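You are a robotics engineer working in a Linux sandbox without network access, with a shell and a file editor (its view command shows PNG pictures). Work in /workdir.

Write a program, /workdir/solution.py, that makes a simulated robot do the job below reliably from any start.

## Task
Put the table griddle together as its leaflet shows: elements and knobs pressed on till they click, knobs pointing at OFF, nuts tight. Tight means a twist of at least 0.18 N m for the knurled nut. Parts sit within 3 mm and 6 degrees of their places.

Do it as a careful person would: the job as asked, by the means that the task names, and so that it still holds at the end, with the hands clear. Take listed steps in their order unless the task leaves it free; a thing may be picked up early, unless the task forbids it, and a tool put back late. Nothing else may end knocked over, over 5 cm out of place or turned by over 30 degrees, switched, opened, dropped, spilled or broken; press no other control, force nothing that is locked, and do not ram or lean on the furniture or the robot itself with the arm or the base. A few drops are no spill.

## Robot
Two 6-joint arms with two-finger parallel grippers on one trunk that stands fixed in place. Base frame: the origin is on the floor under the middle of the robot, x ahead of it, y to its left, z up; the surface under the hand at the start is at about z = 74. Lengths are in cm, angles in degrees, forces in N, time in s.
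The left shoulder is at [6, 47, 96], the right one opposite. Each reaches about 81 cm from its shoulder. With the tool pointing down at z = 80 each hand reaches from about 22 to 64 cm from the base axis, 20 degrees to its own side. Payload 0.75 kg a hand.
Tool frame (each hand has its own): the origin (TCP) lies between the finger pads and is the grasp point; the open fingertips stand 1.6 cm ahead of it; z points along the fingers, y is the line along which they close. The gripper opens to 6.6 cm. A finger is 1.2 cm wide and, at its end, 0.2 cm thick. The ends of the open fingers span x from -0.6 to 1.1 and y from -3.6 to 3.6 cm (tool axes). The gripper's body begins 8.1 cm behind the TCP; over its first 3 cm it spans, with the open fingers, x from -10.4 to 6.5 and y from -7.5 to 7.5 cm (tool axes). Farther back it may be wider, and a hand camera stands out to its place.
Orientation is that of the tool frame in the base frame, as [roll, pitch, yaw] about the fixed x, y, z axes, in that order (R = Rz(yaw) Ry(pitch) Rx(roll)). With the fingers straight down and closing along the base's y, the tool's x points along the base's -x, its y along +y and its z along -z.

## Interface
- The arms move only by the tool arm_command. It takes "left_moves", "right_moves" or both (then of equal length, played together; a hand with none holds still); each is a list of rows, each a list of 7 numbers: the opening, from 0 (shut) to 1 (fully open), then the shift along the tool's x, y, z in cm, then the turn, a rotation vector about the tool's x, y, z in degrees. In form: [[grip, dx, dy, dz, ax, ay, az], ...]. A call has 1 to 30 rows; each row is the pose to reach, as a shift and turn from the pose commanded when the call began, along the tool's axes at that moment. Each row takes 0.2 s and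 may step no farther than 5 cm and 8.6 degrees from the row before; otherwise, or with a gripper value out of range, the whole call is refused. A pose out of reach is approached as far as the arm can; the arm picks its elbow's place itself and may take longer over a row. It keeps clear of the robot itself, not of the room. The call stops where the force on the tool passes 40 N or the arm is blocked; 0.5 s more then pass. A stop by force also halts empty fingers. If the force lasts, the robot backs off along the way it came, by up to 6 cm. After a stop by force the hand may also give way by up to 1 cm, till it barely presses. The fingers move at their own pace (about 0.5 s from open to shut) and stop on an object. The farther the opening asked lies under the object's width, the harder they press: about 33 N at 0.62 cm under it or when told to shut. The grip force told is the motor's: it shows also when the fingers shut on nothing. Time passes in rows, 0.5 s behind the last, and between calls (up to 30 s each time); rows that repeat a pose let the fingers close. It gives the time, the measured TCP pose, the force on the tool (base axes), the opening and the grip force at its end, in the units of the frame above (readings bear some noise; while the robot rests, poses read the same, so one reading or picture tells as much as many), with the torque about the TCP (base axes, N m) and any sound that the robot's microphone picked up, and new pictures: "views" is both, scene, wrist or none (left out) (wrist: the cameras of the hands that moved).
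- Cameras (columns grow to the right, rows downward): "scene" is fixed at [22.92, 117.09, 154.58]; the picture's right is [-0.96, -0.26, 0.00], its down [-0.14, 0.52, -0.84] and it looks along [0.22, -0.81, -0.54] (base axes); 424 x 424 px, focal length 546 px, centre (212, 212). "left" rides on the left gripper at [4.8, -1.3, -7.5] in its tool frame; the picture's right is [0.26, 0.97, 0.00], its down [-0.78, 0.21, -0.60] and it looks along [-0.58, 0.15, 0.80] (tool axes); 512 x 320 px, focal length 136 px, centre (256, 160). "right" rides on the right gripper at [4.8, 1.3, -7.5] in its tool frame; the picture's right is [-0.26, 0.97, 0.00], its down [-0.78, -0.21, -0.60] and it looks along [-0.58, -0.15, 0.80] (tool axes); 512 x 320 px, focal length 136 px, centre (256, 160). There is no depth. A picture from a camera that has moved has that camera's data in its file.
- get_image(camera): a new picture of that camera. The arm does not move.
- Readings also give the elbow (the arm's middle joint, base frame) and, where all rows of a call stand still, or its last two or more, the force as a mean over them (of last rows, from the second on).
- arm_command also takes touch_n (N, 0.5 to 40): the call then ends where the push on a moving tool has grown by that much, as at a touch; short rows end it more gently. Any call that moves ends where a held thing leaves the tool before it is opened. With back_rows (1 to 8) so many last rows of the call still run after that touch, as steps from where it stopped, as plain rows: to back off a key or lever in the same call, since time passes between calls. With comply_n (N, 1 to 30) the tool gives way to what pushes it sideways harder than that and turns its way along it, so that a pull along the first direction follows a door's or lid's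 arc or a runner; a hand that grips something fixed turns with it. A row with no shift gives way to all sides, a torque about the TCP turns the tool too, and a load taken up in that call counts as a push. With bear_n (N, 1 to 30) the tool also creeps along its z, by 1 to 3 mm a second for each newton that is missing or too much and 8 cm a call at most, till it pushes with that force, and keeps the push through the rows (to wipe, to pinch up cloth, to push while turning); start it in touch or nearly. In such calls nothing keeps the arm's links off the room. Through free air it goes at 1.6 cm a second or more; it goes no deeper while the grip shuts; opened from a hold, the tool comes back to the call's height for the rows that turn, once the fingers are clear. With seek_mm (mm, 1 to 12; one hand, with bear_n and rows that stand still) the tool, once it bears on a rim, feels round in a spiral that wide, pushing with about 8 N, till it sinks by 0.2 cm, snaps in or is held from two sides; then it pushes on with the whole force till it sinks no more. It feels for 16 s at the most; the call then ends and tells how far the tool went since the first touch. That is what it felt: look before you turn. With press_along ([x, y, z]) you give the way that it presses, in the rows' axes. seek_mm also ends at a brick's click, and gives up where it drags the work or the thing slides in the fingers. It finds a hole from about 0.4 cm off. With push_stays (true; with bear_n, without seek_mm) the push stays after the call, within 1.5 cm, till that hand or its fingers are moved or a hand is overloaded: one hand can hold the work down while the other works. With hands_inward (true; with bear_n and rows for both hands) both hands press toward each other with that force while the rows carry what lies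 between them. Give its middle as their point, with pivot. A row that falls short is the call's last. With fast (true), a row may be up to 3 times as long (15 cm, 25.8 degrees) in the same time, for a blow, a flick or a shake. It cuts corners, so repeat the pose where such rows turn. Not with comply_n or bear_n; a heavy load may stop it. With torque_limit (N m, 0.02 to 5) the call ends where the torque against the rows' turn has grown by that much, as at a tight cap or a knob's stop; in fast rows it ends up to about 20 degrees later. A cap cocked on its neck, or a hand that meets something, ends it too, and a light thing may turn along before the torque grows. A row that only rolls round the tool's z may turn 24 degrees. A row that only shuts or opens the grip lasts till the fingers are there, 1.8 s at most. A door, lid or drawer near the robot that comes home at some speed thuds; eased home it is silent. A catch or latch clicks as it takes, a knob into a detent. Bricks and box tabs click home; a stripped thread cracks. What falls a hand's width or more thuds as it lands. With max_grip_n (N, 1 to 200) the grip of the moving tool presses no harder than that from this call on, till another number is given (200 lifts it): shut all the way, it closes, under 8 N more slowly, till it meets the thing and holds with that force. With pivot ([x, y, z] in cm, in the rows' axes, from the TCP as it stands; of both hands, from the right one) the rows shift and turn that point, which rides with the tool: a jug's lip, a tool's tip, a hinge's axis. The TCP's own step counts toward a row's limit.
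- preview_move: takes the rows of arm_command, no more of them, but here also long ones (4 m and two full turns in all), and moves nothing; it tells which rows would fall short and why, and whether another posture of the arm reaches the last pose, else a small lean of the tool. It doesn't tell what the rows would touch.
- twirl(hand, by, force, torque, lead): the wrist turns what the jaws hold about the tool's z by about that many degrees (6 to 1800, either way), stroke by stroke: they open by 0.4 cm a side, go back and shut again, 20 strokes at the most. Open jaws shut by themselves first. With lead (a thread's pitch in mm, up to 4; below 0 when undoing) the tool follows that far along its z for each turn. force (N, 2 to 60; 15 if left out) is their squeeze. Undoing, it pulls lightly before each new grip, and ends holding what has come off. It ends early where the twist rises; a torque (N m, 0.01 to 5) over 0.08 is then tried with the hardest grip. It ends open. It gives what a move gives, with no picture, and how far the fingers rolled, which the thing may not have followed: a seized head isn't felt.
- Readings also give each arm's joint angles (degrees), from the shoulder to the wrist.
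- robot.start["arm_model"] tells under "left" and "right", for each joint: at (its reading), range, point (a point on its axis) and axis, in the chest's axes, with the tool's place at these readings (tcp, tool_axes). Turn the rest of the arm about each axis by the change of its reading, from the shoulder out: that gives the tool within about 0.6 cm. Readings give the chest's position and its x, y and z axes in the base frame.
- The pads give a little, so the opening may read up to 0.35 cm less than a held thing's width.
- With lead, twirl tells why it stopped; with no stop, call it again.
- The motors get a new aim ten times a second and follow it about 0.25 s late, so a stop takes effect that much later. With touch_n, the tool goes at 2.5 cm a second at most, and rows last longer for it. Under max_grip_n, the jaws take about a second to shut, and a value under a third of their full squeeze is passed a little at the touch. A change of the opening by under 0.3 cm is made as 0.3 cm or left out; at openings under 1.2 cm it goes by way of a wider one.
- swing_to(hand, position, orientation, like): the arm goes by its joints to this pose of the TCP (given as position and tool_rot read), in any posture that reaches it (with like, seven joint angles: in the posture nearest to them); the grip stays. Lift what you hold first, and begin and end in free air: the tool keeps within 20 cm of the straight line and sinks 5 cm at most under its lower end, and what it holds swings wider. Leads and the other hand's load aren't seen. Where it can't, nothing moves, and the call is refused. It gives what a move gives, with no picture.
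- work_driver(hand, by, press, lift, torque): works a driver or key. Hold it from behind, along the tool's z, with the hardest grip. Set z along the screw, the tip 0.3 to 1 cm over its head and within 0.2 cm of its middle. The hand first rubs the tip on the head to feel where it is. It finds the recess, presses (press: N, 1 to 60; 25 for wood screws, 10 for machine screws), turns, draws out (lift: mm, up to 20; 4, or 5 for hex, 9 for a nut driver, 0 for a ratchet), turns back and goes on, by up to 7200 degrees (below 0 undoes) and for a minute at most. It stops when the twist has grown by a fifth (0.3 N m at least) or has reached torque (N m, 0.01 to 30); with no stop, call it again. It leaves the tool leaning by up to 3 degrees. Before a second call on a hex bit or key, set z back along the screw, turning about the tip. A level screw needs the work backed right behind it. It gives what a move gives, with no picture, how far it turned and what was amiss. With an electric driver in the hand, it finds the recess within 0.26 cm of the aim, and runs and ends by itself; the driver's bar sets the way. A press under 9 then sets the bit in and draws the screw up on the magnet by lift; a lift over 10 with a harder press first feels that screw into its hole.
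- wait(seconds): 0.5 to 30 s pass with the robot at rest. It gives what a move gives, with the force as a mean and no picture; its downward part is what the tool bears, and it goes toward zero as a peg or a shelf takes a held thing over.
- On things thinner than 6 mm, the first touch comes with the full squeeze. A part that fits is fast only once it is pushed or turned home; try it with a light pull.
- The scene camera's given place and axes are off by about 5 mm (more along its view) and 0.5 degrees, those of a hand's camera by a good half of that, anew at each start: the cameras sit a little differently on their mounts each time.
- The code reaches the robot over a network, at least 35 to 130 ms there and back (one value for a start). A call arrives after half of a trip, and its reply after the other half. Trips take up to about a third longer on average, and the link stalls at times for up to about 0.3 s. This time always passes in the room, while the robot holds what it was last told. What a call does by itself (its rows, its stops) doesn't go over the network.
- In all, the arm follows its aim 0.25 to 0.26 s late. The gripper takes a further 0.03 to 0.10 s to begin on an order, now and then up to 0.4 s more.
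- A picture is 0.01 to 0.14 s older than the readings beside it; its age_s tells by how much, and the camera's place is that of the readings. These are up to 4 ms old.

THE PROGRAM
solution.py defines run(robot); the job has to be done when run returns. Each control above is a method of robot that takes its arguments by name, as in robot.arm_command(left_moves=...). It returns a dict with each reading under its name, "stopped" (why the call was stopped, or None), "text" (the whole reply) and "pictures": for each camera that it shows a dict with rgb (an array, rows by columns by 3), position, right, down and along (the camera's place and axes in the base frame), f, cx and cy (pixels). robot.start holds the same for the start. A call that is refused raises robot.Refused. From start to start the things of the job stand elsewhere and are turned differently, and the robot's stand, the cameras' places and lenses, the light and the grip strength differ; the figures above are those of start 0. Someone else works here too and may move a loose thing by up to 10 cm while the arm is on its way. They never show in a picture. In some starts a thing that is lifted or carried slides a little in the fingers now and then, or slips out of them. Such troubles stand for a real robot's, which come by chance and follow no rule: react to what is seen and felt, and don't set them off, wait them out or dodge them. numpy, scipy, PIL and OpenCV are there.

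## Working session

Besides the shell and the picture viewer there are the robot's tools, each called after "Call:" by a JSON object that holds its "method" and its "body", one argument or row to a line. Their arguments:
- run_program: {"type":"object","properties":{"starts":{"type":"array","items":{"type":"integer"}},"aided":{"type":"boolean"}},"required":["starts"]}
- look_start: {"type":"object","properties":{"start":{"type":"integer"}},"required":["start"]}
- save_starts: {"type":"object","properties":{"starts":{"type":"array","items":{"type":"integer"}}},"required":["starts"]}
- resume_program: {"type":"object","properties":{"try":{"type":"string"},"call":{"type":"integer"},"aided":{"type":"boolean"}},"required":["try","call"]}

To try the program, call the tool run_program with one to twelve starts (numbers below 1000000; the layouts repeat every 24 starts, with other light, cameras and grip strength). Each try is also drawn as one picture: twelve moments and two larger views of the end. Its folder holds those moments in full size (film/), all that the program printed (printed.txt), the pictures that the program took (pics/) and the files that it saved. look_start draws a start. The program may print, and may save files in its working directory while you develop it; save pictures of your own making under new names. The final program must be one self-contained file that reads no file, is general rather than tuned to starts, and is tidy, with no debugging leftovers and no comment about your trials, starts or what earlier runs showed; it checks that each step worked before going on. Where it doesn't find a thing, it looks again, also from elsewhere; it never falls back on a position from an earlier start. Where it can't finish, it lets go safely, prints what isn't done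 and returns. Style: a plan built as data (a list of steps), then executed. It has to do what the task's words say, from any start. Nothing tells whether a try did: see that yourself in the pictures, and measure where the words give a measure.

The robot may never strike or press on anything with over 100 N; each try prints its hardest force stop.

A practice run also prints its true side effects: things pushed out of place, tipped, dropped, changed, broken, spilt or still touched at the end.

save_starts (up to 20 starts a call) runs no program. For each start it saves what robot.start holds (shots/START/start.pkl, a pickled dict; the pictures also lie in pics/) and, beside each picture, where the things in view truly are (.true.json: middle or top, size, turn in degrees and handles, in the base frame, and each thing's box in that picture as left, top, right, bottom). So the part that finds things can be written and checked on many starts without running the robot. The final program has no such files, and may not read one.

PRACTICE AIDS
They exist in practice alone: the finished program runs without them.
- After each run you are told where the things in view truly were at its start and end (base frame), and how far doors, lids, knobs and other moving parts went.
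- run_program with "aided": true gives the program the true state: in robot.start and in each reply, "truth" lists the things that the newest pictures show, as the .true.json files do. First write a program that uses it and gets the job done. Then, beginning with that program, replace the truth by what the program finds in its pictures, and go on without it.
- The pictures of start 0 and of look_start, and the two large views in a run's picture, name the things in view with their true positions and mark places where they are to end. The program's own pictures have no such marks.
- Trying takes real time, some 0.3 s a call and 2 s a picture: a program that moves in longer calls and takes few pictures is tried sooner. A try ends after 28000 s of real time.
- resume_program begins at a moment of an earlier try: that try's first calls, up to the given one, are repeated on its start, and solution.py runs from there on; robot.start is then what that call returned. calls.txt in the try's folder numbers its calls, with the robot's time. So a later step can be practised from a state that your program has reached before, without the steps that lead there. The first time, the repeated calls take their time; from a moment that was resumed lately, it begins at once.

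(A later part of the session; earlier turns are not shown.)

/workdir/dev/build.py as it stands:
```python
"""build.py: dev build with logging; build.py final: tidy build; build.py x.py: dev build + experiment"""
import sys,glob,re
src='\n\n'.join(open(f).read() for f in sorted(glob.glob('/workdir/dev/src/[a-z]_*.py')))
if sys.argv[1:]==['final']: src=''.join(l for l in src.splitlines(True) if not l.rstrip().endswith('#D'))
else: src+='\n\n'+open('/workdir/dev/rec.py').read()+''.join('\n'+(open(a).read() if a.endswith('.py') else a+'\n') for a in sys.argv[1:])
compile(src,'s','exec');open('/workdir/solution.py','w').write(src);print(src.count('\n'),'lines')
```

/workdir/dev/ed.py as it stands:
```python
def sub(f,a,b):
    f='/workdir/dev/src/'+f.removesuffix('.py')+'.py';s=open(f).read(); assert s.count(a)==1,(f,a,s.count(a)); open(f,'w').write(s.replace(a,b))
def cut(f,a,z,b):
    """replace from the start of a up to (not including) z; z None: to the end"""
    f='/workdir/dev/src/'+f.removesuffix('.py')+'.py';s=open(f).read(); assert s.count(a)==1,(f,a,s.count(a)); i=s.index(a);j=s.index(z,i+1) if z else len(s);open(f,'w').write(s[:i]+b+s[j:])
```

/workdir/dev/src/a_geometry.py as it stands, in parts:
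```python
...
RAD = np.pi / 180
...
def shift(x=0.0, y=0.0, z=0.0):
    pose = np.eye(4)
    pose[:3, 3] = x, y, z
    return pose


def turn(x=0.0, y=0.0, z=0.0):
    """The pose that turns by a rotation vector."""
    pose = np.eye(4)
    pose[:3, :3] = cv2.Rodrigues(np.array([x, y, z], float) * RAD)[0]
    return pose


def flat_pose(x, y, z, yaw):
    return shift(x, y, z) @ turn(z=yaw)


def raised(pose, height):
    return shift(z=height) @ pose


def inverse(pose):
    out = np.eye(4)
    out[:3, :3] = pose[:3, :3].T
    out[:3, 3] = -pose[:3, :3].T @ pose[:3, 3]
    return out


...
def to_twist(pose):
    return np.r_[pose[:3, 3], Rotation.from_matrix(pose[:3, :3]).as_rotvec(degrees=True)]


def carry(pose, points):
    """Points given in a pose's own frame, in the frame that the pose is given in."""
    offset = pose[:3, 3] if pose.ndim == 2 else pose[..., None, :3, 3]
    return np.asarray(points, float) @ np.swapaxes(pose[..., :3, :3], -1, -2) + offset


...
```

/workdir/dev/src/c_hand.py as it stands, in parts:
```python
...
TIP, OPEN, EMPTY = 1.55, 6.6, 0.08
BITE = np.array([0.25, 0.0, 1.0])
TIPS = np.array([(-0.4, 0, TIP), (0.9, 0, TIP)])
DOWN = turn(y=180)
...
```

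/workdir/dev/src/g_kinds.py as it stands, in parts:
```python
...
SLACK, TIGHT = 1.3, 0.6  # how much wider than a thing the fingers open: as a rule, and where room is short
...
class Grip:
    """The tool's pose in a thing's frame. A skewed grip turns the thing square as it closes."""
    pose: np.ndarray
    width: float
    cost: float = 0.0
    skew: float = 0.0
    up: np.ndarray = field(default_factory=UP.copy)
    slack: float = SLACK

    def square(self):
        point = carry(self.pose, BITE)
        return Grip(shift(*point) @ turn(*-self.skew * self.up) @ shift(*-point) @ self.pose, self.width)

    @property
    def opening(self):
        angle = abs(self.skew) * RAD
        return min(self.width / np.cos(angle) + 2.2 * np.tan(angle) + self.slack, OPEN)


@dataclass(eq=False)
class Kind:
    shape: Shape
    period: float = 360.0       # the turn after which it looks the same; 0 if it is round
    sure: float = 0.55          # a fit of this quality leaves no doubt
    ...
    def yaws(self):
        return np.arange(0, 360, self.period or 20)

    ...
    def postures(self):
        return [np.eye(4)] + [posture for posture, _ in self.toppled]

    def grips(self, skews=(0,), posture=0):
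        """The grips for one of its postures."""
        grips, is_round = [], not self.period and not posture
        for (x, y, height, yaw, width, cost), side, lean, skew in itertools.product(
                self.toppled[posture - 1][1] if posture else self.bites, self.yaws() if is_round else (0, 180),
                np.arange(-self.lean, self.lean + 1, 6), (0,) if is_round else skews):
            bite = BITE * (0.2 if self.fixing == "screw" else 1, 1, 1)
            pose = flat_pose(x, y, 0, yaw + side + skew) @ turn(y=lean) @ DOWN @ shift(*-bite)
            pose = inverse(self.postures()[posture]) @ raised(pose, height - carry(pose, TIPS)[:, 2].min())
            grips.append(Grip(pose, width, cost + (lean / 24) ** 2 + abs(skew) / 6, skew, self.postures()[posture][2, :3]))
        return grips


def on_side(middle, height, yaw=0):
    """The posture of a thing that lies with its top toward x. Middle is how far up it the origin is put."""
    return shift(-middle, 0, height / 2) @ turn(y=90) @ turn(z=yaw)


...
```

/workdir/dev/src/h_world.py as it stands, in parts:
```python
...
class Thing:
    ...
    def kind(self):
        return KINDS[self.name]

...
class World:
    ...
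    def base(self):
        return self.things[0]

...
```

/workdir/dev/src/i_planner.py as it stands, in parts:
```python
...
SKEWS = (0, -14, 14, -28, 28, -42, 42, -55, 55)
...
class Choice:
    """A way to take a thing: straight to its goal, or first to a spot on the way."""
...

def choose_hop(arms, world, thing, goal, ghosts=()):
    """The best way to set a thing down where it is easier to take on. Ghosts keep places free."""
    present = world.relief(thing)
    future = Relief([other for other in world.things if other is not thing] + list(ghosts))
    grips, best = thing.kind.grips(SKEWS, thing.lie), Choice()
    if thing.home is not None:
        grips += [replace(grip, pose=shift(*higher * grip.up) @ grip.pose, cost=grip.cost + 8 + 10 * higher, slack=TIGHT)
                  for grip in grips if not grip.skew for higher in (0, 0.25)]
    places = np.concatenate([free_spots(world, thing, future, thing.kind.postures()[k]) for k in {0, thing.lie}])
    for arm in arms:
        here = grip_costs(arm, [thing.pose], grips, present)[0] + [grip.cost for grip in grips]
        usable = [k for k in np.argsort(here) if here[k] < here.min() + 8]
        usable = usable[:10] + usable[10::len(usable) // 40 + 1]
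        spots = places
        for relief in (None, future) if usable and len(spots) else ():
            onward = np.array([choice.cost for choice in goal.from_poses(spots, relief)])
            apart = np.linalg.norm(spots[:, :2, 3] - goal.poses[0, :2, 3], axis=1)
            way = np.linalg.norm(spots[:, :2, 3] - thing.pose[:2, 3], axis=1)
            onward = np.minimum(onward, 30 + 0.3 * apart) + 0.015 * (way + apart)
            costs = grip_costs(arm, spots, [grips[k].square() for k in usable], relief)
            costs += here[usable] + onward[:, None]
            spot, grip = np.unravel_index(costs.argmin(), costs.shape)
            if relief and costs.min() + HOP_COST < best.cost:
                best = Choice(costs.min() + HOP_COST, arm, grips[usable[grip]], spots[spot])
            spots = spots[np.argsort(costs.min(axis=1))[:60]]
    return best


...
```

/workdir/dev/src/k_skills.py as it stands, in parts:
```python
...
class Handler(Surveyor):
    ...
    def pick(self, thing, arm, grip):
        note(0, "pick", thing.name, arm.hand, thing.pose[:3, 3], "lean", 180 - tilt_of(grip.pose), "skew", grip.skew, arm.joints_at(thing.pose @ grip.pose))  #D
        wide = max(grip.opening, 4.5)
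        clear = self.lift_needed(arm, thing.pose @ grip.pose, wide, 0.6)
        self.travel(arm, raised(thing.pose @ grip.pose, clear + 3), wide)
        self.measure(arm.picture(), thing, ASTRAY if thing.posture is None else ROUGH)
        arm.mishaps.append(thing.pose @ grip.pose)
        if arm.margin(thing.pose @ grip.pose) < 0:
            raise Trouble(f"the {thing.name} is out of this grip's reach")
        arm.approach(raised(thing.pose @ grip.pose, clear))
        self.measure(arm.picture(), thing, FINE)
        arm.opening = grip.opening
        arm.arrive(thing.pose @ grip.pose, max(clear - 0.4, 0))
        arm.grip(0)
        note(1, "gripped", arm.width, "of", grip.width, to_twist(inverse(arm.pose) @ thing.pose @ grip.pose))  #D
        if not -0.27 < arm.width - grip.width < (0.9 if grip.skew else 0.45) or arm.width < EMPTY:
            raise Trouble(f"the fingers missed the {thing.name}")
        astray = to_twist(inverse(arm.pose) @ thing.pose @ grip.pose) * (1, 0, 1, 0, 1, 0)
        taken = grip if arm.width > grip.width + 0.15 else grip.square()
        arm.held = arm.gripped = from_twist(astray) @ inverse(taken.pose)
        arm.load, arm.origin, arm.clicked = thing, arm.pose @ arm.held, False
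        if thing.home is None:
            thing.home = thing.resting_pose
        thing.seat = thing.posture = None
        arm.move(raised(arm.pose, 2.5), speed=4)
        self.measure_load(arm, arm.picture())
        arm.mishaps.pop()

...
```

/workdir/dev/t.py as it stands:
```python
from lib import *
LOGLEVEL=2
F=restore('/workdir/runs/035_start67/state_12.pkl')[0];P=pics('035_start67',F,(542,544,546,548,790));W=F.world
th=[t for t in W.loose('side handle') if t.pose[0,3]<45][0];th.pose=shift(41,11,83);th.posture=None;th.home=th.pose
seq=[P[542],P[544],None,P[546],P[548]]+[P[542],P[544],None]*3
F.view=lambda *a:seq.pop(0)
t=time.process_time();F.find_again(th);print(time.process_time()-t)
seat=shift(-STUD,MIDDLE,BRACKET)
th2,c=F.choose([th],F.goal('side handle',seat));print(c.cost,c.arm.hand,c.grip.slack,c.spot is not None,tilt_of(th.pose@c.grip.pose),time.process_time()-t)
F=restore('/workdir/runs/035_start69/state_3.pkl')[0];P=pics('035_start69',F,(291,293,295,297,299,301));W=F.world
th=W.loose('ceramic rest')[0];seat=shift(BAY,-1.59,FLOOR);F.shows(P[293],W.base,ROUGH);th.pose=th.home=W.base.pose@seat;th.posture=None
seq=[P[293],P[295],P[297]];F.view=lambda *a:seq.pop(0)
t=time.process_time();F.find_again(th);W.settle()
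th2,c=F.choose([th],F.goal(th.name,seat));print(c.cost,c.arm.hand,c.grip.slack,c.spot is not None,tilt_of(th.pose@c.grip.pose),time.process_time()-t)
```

```bash
cd /workdir/dev; cat src/f_arm.py src/c_hand.py; sed -n 1,75p src/c_parts.py; cat tr.sh lg.sh
```

```text
# --------------------------------------------------------------------------------------
# The arms. Poses are where the tool truly is; aims are the joint angles it is told.
# --------------------------------------------------------------------------------------

ROW_CM, ROW_DEGREES, ROW_ROLL, ROWS_PER_CALL = 4.8, 8.3, 23.0, 30
ROLL = np.eye(6)[5]
STIFFNESS = np.array([105.0, 460.0, 395.0, 135.0, 240.0, 18.0])  # N cm for each degree
WAIST_STRAIN = 6.7  # the waist's motor gives out a little beyond this many degrees

# Friction leaves each joint about this far from its aim after it moved up or down its range.
# The arm's weight adds a sag that grows as it reaches out.
LAGS = np.array([(-0.13, 0.08, 0.13, -0.12, -0.3, -0.13), (0.13, 1.6, 0.6, 0.17, 0.08, 0.13)])
SAG = np.array([0.0, 0.6, 0.34, 0.0, 0.0, 0.0])
RUN_UP = np.array([0.3, 0.0, 0.6, 0.4, 0.3, 0.4])


class Trouble(Exception):
    """A step did not work out as planned."""


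class Missing(Trouble):
    """A thing is not seen where it was."""

    def __init__(self, thing):
        super().__init__(f"the {thing.name} is not seen where it should be")
        self.thing = thing


class Occupied(Trouble):
    """Something lies at a spot that seemed to be free."""

    def __init__(self, point):
        super().__init__("something lies at the spot that was chosen")
        self.point = point


class Impasse(Trouble):
    """Trying again would not help."""


class Arm:
    def __init__(self, robot, hand):
        self.robot, self.hand = robot, hand
        self.side = 1 if hand == "left" else -1
        self.friction = LAGS.copy()
        self.mishaps = []
        self.opening = OPEN
        self.load = self.held = self.gripped = self.origin = None
        self.clicked = False
        self.read(robot.start)
        self.aim, self.aim_known = self.joints, False
        picture = Picture(robot.start["pictures"][hand])
        self.known = Calibration(hand, inverse(tool_pose(hand, self.joints)) @ picture.pose)

    def read(self, reply):
        pose = shift(*reply[self.hand + "_position"])
        pose[:3, :3] = Rotation.from_euler("xyz", reply[self.hand + "_tool_rot"], True).as_matrix()
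        self.joints = joints_for(self.hand, pose)
        self.width = reply[self.hand + "_grip_width"]
        for sound in re.findall(r"\b(?:snap|click|pop)\b", reply["text"]):
            self.clicked = sound != "pop"
        self.force = np.array(reply[self.hand + "_contact_force"])

    @property
    def pose(self):
        return tool_pose(self.hand, self.joints + self.known.offsets)

    @property
    def lags(self):
        return self.lags_at(self.joints)

    def lags_at(self, joints):
        return self.friction + SAG * max(joints[1] / 60, 0) ** 3

    def joints_at(self, poses):
        return joints_for(self.hand, poses) - self.known.offsets

    def margin(self, poses):
        return joint_margin(self.joints_at(poses))

    def picture(self, masked=True):
        picture = Picture(self.robot.get_image(camera=self.hand)["pictures"][self.hand])
        picture.hand, picture.joints = self.hand, self.joints
        picture.pose = self.known.camera(self.joints)
        if masked:
            picture.covered = finger_mask(picture, self.known.mount, self.width)
        picture.n = self.robot._n  #D
        return picture

    def lose_aim(self):
        """Rows count from the last aim. After a stop, that is only known roughly."""
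        self.aim = np.clip(self.joints - self.lags.mean(axis=0), JOINT_LOW, JOINT_HIGH)
        self.aim_known = False

    def fix_aim(self):
        """In free air, sets the aim anew."""
        if not self.aim_known:
            pose = tool_pose(self.hand, self.aim)
            like = np.insert(self.aim * (-self.side, 1, 1, -self.side, 1, -self.side), 2, 0)
            angles = Rotation.from_matrix(pose[:3, :3]).as_euler("xyz", degrees=True)
            try:
                self.read(self.robot.swing_to(hand=self.hand, position=pose[:3, 3].tolist(),
                                              orientation=angles.tolist(), like=like.tolist()))
            except self.robot.Refused:
                return
            self.aim_known = True

    def line(self, start, end, speed):
        """Joint readings, a row apart, that take the tool straight from one to another."""
        first, last = tool_pose(self.hand, start), tool_pose(self.hand, end)
        swing = norm((jacobian(self.hand, (start + end) / 2) @ (end - start))[3:])
        rows = int(max(norm((last - first)[:3, 3]) / (0.2 * speed), swing / 7.5)) + 1
        steps = np.r_[0.4, np.ones(rows - 1), 0.5, 0.15] if rows > 2 else np.ones(rows)
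        path = []
        for part in np.cumsum(steps) / steps.sum():
            between = start + part * (end - start)
            pose = tool_pose(self.hand, between)
            pose[:3, 3] = (first + part * (last - first))[:3, 3]
            joints = between + wrap(joints_for(self.hand, pose) - between)
            path.append(np.clip(joints, JOINT_LOW, JOINT_HIGH))
        return path

    def aims_for(self, path, least=0.02):
        """The aims that draw the joints along a path in spite of their friction."""
        aims, aim, reached = [], self.aim, self.joints
        for joints in path:
            moves = np.abs(joints - reached) > least
            aim = np.where(moves, joints - np.where(joints > reached, *self.lags_at(joints)), aim)
            reached = np.where(moves, joints, reached)
            aims.append(aim)
        return aims

    def track(self, *poses, speed=20.0):
        """The aims that go straight from pose to pose through free air."""
        path = [self.joints]
        for pose in poses:
            path += self.line(path[-1], self.joints_at(pose), speed)
        return self.aims_for(path[1:] + path[-1:])

    def move(self, *poses, speed=20.0, opening=None):
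        self.play(self.track(*poses, speed=speed), opening)

    def glide(self, poses, speed):
        """Goes along closely spaced poses, speeding up and slowing down gently."""
        poses = np.array([self.pose, *poses])
        steps = [to_twist(inverse(a) @ b) for a, b in zip(poses, poses[1:])]
        rows = np.cumsum([0] + [max(norm(step[:3]) / (0.2 * speed), norm(step[3:]) / 7, 1e-6) for step in steps])
        paces = np.r_[0.25, 0.5, 0.75, np.ones(max(int(rows[-1]) - 2, 0)), 0.75, 0.5, 0.25, 0]
        times = np.cumsum(paces) / paces.sum() * rows[-1]
        self.play(self.aims_for(np.array([np.interp(times, rows, joint) for joint in self.joints_at(poses).T]).T))

    def play(self, aims, opening=None):
        if opening is not None:
            self.opening = opening
        play_together({self: aims})

    def grip(self, opening):
        self.play([self.aim] * 2, opening)

    def slopes(self, point):
        """How a point of the tool shifts, and the tool turns, for one degree of each joint."""
        slopes = adjoint(shift(*-point)) @ jacobian(self.hand, self.joints + self.known.offsets)
        return np.kron(np.eye(2), self.pose[:3, :3]) @ slopes

    def error(self, pose, point):
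        """The shift of a point of the tool, and the turn, that would take it to a pose."""
        now = self.pose
        return np.r_[carry(pose, point) - carry(now, point), to_twist(pose @ inverse(now))[3:]]

    def strain(self, force, point=BITE):
        """How far the aims must lie beyond the joints to put a force on a point of the tool."""
        return self.slopes(point)[:3].T @ force / RAD / STIFFNESS

    def lean(self, force):
        """The strain for a sideways force. The wrist is given more, against its friction."""
        return self.strain(force) * (1, 1, 1, 1, 3, 1)

    def steps(self, point, way):
        """The joint steps that shift a point of the tool a short way while the elbow rests."""
        slopes = self.slopes(point) * np.c_[[1, 1, 1, 0.02, 0.02, 0.1]] * (1, 1, 0, 1, 1, 1)
        return np.linalg.pinv(slopes, 1e-5)[:, :3] @ way

    def approach(self, pose, point=BITE, clear=0.0, beyond=0.0):
        """Comes down on a pose precisely: every joint takes a run-up and slows down.

        Over the last clear cm the way is straight down. Beyond is for feeling what lies there.
        """
        goal, down = self.joints_at(pose), self.steps(point, -UP)
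        ways = np.where(down < -0.02, -1, 1)
        path = [self.joints - down * max(clear + 0.6 + self.error(pose, point)[2], 0)]
        for left in (1, 1, 0.65, 0.4, 0.2, 0.07, 0):
            path.append(goal - down * (clear + 0.7 * left) - ways * RUN_UP * left)
        for left in np.linspace(1, 0, int(np.ceil((clear + beyond) / 0.22)) + 1)[1:]:
            path.append(goal + down * (beyond - (clear + beyond) * left ** 1.4))
        self.play(self.aims_for(path, 1e-6))
        if not beyond:
            slot = (ways < 0) * 1, range(6)
            self.friction[slot] += 0.3 * np.clip(self.joints - self.aim - self.lags[slot], -0.3, 0.3)
        note(3, "approach", self.error(pose, point), "lag", self.joints - self.aim, "F", self.force)  #D

    def arrive(self, pose, clear):
        """Approaches a pose, and again if the first time leaves the fingers off their place."""
        drift = np.zeros(3)
        for _ in range(3):
            self.approach(shift(*drift) @ pose, clear=clear)
            error = self.error(pose, BITE)[:3]
            if norm(error) > 1.0:
                raise Trouble("the hand does not get to its place")
            if norm(error * (0.5, 0.5, 1)) < 0.17:
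                return
            drift += 0.4 * error

    def land(self, pose, point):
        """Comes down short of a pose, and goes on in small steps until something bears the tool."""
        self.approach(raised(pose, 0.35), point, 0.3, 0.05)
        start = self.error(pose, point)[2]
        for way in np.arange(0.1, 1.2, 0.1):
            self.ramp(self.steps(point, -0.1 * UP), 1)
            note(3, "land", way, self.error(pose, point)[2] - start, self.force)  #D
            if self.error(pose, point)[2] - start < way - 0.13:
                return

    def ramp(self, steps, rows, **options):
        """Moves the aims on by some steps, evenly."""
        play_together({self: np.linspace(self.aim, self.aim + steps, rows + 1)[1:]}, **options)

    def relax(self):
        """Stops pushing."""
        self.ramp(self.joints - self.lags.mean(axis=0) - self.aim, 2)

    def bear(self, force, point=BITE):
        """Presses down with about this force on what the tool touches."""
        strain = self.strain(-force * UP, point)
        self.ramp(self.joints + strain - np.where(strain > 0, *self.lags) - self.aim, 4)

    def sway(self, force):
        """Leans to all sides in turn, and twists a little to and fro."""
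        angles = np.arange(12) * np.pi / 3
        self.play([self.aim + self.lean(force * np.array([np.cos(angle), np.sin(angle), 0]))
                   + ROLL * 0.7 * force * np.sin(angle / 2) for angle in angles] + [self.aim])

    def rub(self, force):
        """Leans one way and then the other in a light touch, and presses down at each end."""
        self.bear(2)
        strokes = ((0.5, 0), (1, 0), (1, 0), (1, 0), (1, 4), (1, 8), (1, 8), (0.5, 2), (0, 0))
        self.play([self.aim + self.lean(side * part * force) + self.strain(-down * UP)
                   for side in (1, -1) for part, down in strokes])


def play_together(tracks, **options):
    """Sends aims for one arm or both. Rows too long for one step are split."""
    arms, rows = list(tracks), [np.array([arm.aim for arm in tracks])]
    for row in range(max(map(len, tracks.values()))):
        ahead = [np.clip([track[min(row, len(track) - 1)] for track in tracks.values()],
                         JOINT_LOW - 0.6, JOINT_HIGH + 0.6)]
        while ahead:
            steps = [to_twist(inverse(tool_pose(arm.hand, old)) @ tool_pose(arm.hand, new))
                     for arm, old, new in zip(arms, rows[-1], ahead[-1])]
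            if all(norm(step[:3]) < ROW_CM and norm(step[3:]) < (ROW_DEGREES if norm(step[:5]) > 1e-6 else ROW_ROLL)
                   for step in steps):
                rows.append(ahead.pop())
            else:
                ahead.append((rows[-1] + ahead[-1]) / 2)
    for first in range(1, len(rows), ROWS_PER_CALL):
        batch, moves = np.array(rows[first:first + ROWS_PER_CALL]), {}
        for arm, aims in zip(arms, np.swapaxes(batch, 0, 1)):
            back, grip = inverse(tool_pose(arm.hand, arm.aim)), min(arm.opening / OPEN, 1.0)
            moves[arm.hand + "_moves"] = [
                np.r_[grip, to_twist(back @ tool_pose(arm.hand, aim))].tolist() for aim in aims]
        reply = arms[0].robot.arm_command(**moves, **options)
        for arm, aim in zip(arms, batch[-1]):
            arm.read(reply)
            arm.aim = aim
            if reply["stopped"] or f"{arm.hand} hand out of reach" in reply["text"]:
                arm.lose_aim()
        # A call also ends where open fingers come off a thing that both have touched; that does no harm.
        came_off = re.search(r"row (\d+).*left the tool", reply["stopped"] or "")
        if came_off and all(arm.opening for arm in arms):
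            left = rows[first + int(came_off[1]):] or rows[-1:]
            return play_together(dict(zip(arms, np.swapaxes(left, 0, 1))), **options)
        if reply["stopped"]:
            raise Trouble(f"the arm stopped ({reply['stopped']})")
# --------------------------------------------------------------------------------------
# The gripper's own shape, in the tool frame.
# --------------------------------------------------------------------------------------

TIP, OPEN, EMPTY = 1.55, 6.6, 0.08
BITE = np.array([0.25, 0.0, 1.0])
TIPS = np.array([(-0.4, 0, TIP), (0.9, 0, TIP)])
DOWN = turn(y=180)
BODY_POINTS = np.array([(x, y, z + min(x + 4, 0) / 5) for x in np.linspace(-10.9, 6.5, 11)
                        for y in np.linspace(-7.5, 7.5, 10) for z in (-8.1, -12.0)
                        if (abs(x) < 4 or abs(y) < 3) and (z > -9 or not -10 < x < 6)])


def on_finger(side, width, points):
    """Tool frame points from (x, distance behind the finger's inner face, z)."""
    x, depth, z = np.array(points, float).T
    return np.c_[x, side * (width / 2 + 0.162 - 0.1 * z + depth), z]


@lru_cache(100)
def finger_points(width):
    """Points on the outside of both fingers."""
    points = []
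    for back in (0, 0.5, 1.0, 1.6, 2.3, 3.1, 4.0, 5.2, 6.7):
        depth = np.interp(back, (0, 1, 2, 3, 4.5, 7), (0.2, 0.55, 0.9, 1.2, 1.75, 2.9))
        low, high = min(-0.07 - 0.36 * back, -0.6), 3.0 if back > 6 else 0.9 + 0.2 * back
        points += [(x, 0, TIP - back) for x in (low, high)]
        points += [(x, depth, TIP - back) for x in np.linspace(low, high, 3 if back < 2 else 5)]
    return np.vstack([on_finger(side, width, points) for side in (-1, 1)])


def finger_shape(width, sides=(-1, 1)):
    """The finger edges that the hand's camera sees; of the given sides, the inner face too."""
    shape = Shape(step=0.2)
    for side in (-1, 1):
        edges = [((0.95, 0.289, 1.3), (1.81, 1.71, -2.95), DARK, 1)]
        if side in sides:
            edges += [((-2.59, 0, -5.45), (-0.07, 0, TIP), DARK, 1),
                      ((-0.07, 0, TIP), (0.8, 0, TIP), DARK, 2),
                      ((0.286, 0, -0.224), (-1.873, 0, -6.25), EITHER, 1),
                      ((0.286, 0, -0.224), (1.24, 0, -4.95), EITHER, 1)]
        for a, b, tone, weight in edges:
            shape.line(*on_finger(side, width, (a, b)[::-side]), tone, weight)
    return shape


FINGER_HULLS = (
    [(-0.07, 0, TIP), (0.9, 0, TIP), (0.9, 0.22, TIP), (-2.8, 0, -6), (2.4, 0, -6),
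     (2.43, 2.73, -6), (-2.0, 2.73, -6)],
    [(x, depth, z) for depth in (0, 2.9) for x, z in
     ((1.95, -3.7), (2.8, -4.7), (3.0, -5.2), (2.9, -6.0), (2.7, -9), (-2, -9), (-2.6, -5.5))])


def finger_mask(picture, mount, width):
    """The pixels that the fingers cover."""
    mask = np.zeros(picture.covered.shape, np.uint8)
    for side, hull in itertools.product((-1, 1), FINGER_HULLS):
        pixels = picture.project(carry(inverse(mount), on_finger(side, width, hull)))
        cv2.fillConvexPoly(mask, cv2.convexHull(pixels.astype(np.int32)), 1)
    return cv2.dilate(mask, np.ones((5, 5), np.uint8)) > 0


def finger_fit(picture, mount, width, sigma):
    """Fits the tool's pose in its camera's frame to the fingers in the picture."""
    sides = (-1, 1) if width > 5 else (-np.sign(mount[1, 3]),)
    doubt = moved_spread(mount, spread(0.2, 0.2, 0.45, 0.2, 0.2, 0.2)) * sigma ** 2
    return locate(picture, finger_shape(width, sides), inverse(mount), doubt)
# --------------------------------------------------------------------------------------
# The griddle's parts. Each has its origin under its middle; the base's y runs to its rear.
# --------------------------------------------------------------------------------------

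TABLE = 74.0
DECK, LEDGE, WELL, BRACKET, GROOVE, SOCKET, FLOOR = 5.8, 5.2, 4.4, 4.4, 4.4, 3.4, 2.25
BAY, MIDDLE, STUD = 6.305, 2.05, 16.0
SPINDLES = ((2.1, -7.55), (-3.7, -7.55), (-9.5, -7.55))


def base_shape():
    shape = Shape(step=0.3)
    shape.rect(-14.1, 14.1, -9.85, 9.85, DECK)
    shape.rect(-14.1, 14.1, -9.85, 9.85, 1.6, BRIGHT)
    shape.rect(-12.6, 12.6, -4.255, 8.35, DECK)
    shape.rect(-12.6, 12.6, -3.65, 6.745, FLOOR, weight=0.5)
    shape.rect(-12.58, 12.58, 8.93, 9.28, DECK, DARK)
    shape.rect(7.31, 12.67, -8.845, -5.245, DECK)
    shape.rect(7.31, 12.67, -8.845, -5.245, WELL, weight=0.5)
    for solid in ((-14.1, 14.1, -9.85, 9.85, 1.6, FLOOR), (-14.1, 14.1, -9.85, -4.255, 1.6, WELL),
                  (-14.1, 7.31, -9.85, -4.255, 1.6, DECK), (6, 14.1, -9.85, -8.845, 1.6, DECK),
                  (6, 14.1, -5.245, -4.255, 1.6, DECK), (12.67, 14.1, -9.85, -4.255, 1.6, DECK),
                  (-14.1, 14.1, 8.35, 9.85, 1.6, DECK), (-14.1, 14.1, 6.745, 9.85, 1.6, LEDGE),
                  (-14.1, 14.1, -4.8, -3.65, 1.6, LEDGE), (-0.107, 0.107, -4.255, 8.35, 1.6, 5.74)):
        shape.solid(*solid)
    for y in (-3.65, 6.745):
        shape.line((-12.6, y, LEDGE), (12.6, y, LEDGE))
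    for side in (-1, 1):
        bay = side * BAY
        shape.solid(side * 12.6, side * 14.1, -5.0, 9.85, 1.6, DECK)
        shape.line((side * 0.107, -4.255, 5.74), (side * 0.107, 8.35, 5.74))
        shape.rect(*sorted((side * 13.17, side * 13.54)), -4.02, 8.12, DECK, DARK)
        shape.rect(bay - 3.65, bay + 3.65, -2.5, -0.68, 2.8, weight=0.3)
        shape.rect(bay - 3.83, bay + 3.83, -2.69, -0.49, 2.8, weight=0.3)
        shape.box(bay - 1.88, bay + 1.88, 4.06, 6.23, FLOOR, SOCKET)
        shape.rect(bay - 0.35, bay + 0.35, 7.2, 7.9, LEDGE, DARK, 2)
        for end in (-1, 1):
            shape.cylinder(bay + end * 0.9, 5.155, 0.23, SOCKET, 4.05, DARK, 0.6, 1)
            shape.cylinder(side * STUD, MIDDLE + end * 3.2, 0.29, BRACKET, 5.1, weight=0.5)
        shape.cylinder(side * STUD, MIDDLE, 0.3, BRACKET, 6.9, weight=0.5)
        shape.solid(side * 14.1, side * 17.55, -2.7, 6.8, 4.1, BRACKET)
        shape.line((side * 17.55, -2.7, BRACKET), (side * 17.55, 6.8, BRACKET))
        for y in (-2.7, 6.8):
            shape.line((side * 14.1, y, BRACKET), (side * 17.55, y, BRACKET))
    for x, y in SPINDLES:
        shape.ring(x, y, 5.9, 0.915, DARK, 2)
        shape.rect(x - 0.13, x + 0.13, -5.7, -5.2, DECK, DARK)
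        shape.cylinder(x, y, 0.3, DECK, 6.78, weight=0.5)
    return shape


def slab_shape(x, y, height, tone=EITHER, holes=(), hole_tone=EITHER, step=0.25):
    shape = Shape(tone, step)
    shape.box(-x, x, -y, y, 0, height, foot=1 if tone else 0.5)
    for hole in holes:
        shape.ring(0, hole, height, 0.345, hole_tone, 1.5)
    return shape


def plate_shape(ribbed):
    shape = slab_shape(6.145, 6.225, 0.58, DARK, (5.52,), step=0.3)
    shape.box(-1.68, 1.68, -5.98, -5.4, 0.58, 2.6)
    for x in np.arange(-4, 5) * 1.263 if ribbed else ():
        shape.tube((x, -4.2, 0.66), (x, 4.2, 0.66), 0.08, weight=0.1)
    return shape


def element_shape():
    """The origin is under the middle of the plug."""
    shape = slab_shape(1.8, 0.98, 1.47, DARK, step=0.3)
    corners = np.array([(1.305, -0.98), (1.305, -2.016), (4.016, -2.016), (4.016, -8.043),
                        (1.406, -8.043), (1.406, -3.824), (0, -3.824)])
    path = [corners[0]]
    for a, b, c, radius in zip(corners, corners[1:], corners[2:], (0.54,) + 4 * (0.854,)):
        path += [b + radius * (unit(a - b) * (1 - np.sin(angle)) + unit(c - b) * (1 - np.cos(angle)))
# tr.sh runprefix : troubles
for d in ../runs/$1*; do echo "--- $d"; grep "TROUBLE\|STOPPED\|all done\|FOUND\|SLID True\|${2:-XXX}" $d/log.txt | sed 's/  */ /g; s/\[ /[/g; s/^[0-9] //; s/the arm stopped (stopped in//; s/; the commanded.*//' | cut -c1-${W:-150}; done
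# lg.sh run from_call to_call [maxlevel]
awk -v a=${2:-0} -v b=${3:-99999} -v l=${4:-1} '{n=substr($2,2)+0} n>=a && n<=b && $1<=l' /workdir/runs/$1/log.txt | sed 's/ sd .*//; s/^[0-9] //; s/  */ /g; s/\[ /[/g; s/ \]/]/g' | cut -c1-${W:-150}
```

```bash
cd /workdir/dev; grep -n "skew\|\.up\b\|slack" src/*.py | grep -v "^src/g_kinds" | cut -c1-170; cat > e.py <<'E'
from ed import *
cut('g_kinds','''    cost: float = 0.0
    skew: float = 0.0''','''@dataclass(eq=False)
class Kind''','''    cost: float = 0.0
    slack: float = SLACK
    unskewed: "Grip" = None

    def skewed(self, axis, angle, slack):
        """This grip, turned about an axis through its bite."""
        point = carry(self.pose, BITE)
        pose = shift(*point) @ turn(*angle * axis) @ shift(*-point) @ self.pose
        return Grip(pose, self.width, self.cost + abs(angle) / 6, self.slack + slack, self) if angle else self

    def square(self):
        return self.unskewed or self

    @property
    def opening(self):
        return min(self.width + self.slack, OPEN)


''')
cut('g_kinds','''    def grips(self, skews=(0,), posture=0):''','''def on_side''','''    def grips(self, skews=(0,), posture=0):
        """The grips for one of its postures."""
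        grips, is_round, lying = [], not self.period and not posture, self.postures()[posture]
        bite = BITE * (0.2 if self.fixing == "screw" else 1, 1, 1)
        for (x, y, height, yaw, width, cost), side, lean in itertools.product(
                self.toppled[posture - 1][1] if posture else self.bites, self.yaws() if is_round else (0, 180),
                np.arange(-self.lean, self.lean + 1, 6)):
            pose = flat_pose(x, y, 0, yaw + side) @ turn(y=lean) @ DOWN @ shift(*-bite)
            pose = inverse(lying) @ raised(pose, height - carry(pose, TIPS)[:, 2].min())
            grip = Grip(pose, width, cost + (lean / 24) ** 2)
            grips += [grip.skewed(lying[2, :3], skew, width / np.cos(skew * RAD) - width + 2.2 * abs(np.tan(skew * RAD)))
                      for skew in ((0,) if is_round else skews)]
        return grips


''')
cut('i_planner','''    grips, best = thing.kind.grips(SKEWS, thing.lie), Choice()''','''    places = np.concatenate''','''    grips, best = thing.kind.grips(SKEWS, thing.lie) + cramped_grips(thing), Choice()
''')
sub('i_planner','''def choose_hop(''','''def cramped_grips(thing):
    """Grips for a thing that has come to lie where room is short: narrow, shallow, or across its slant."""
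    grips = [Grip(shift(*higher * thing.pose[2, :3]) @ grip.pose, grip.width, grip.cost + 8 + 10 * higher, TIGHT)
             for grip in thing.kind.grips(posture=thing.lie) for higher in (0, 0.25) if thing.home is not None]
    rolls = range(-36, 37, 12) if thing.posture is None else (0,)
    return [grip.skewed(np.cross(grip.pose[:3, 1], thing.kind.postures()[thing.lie][2, :3]), roll, abs(roll) / 80)
            for grip in grips for roll in rolls]


def choose_hop(''')
sub('k_skills','"skew", grip.skew,','"skew", grip.unskewed and to_twist(inverse(grip.unskewed.pose) @ grip.pose)[3:], "opening", grip.opening,')
sub('k_skills','(0.9 if grip.skew else 0.45)','(0.9 if grip.unskewed else 0.45)')
E
python e.py; python build.py; cat >> t.py <<'E'
print(to_twist(inverse(c.grip.square().pose)@c.grip.pose),c.grip.opening,inverse(W.base.pose)@th.pose@c.grip.pose, inverse(W.base.pose)@th.pose)
E
python t.py 2>&1 | tail -22 | cut -c1-200
```

```text
src/i_planner.py:101:        grips += [replace(grip, pose=shift(*higher * grip.up) @ grip.pose, cost=grip.cost + 8 + 10 * higher, slack=TIGHT)
src/i_planner.py:102:                  for grip in grips if not grip.skew for higher in (0, 0.25)]
src/k_skills.py:60:        note(0, "pick", thing.name, arm.hand, thing.pose[:3, 3], "lean", 180 - tilt_of(grip.pose), "skew", grip.skew, arm.joints_at(thing.pose @ grip.p
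src/k_skills.py:74:        if not -0.27 < arm.width - grip.width < (0.9 if grip.skew else 0.45) or arm.width < EMPTY:
src/k_skills.py:87:    def let_go(self, arm, slack=1.2):
src/k_skills.py:92:        arm.grip(arm.width + slack)
src/l_fitter.py:204:        Where it stands askew, the end that is ahead is first drawn level with the other.
src/l_fitter.py:216:            arm, askew = self.arms[int(now > 0)], abs(now) > 12 and swing * np.sign(now) < -8 and way[0] > 6
src/l_fitter.py:219:            if not (askew and attempt % 2 == 0 and self.push_base([arm], -1, level, 9.0, 0.0)):
2864 lines
examine [(0.46, 41.4, 10.9, 80.7, 0), (0.67, 41.5, 10.9, 81.2, 42), (0.46, 41.9, 11.1, 79.2, 0), (0.67, 41.5, 10.9, 81.4, 42), (0.52, 42.9, 11.6, 77.0, 0), (0.3, 43.5, 10.5, 77.1, 13), (0.36, 39.2, 9.
FOUND side handle [41.18 11.34 80.66] 42.12 slanted
8.113442271
choose 0.05 [(inf, None), (11.0, 'right')]
10.95624638135271 right 1.3 True 138.083617340869 8.699789892
FOUND at once ceramic rest [ 41.93 -10.75  76.2 ] 23.46
choose 0.81 [(inf, None), (34.7, 'right')]
34.719450805018 right 1.05 True 167.45131491041795 1.4267825470000002
[  0.    -0.59   0.19 -36.    -0.     0.  ] 2.45 [[ 1.   -0.    0.01  3.9 ]
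 [-0.   -0.98 -0.22 -1.59]
 [ 0.01  0.22 -0.98  4.26]
 [ 0.    0.    0.    1.  ]] [[ 1.   -0.   -0.01  6.16]
 [-0.    0.92 -0.4  -1.33]
 [ 0.01  0.4   0.92  2.2 ]
 [ 0.    0.    0.    1.  ]]
```

```bash
cd /workdir/dev; grep -n "replace" src/*.py | cut -c1-140; python build.py DROP=0.8
```

```text
src/a_geometry.py:6:from dataclasses import dataclass, field, replace
2866 lines
```

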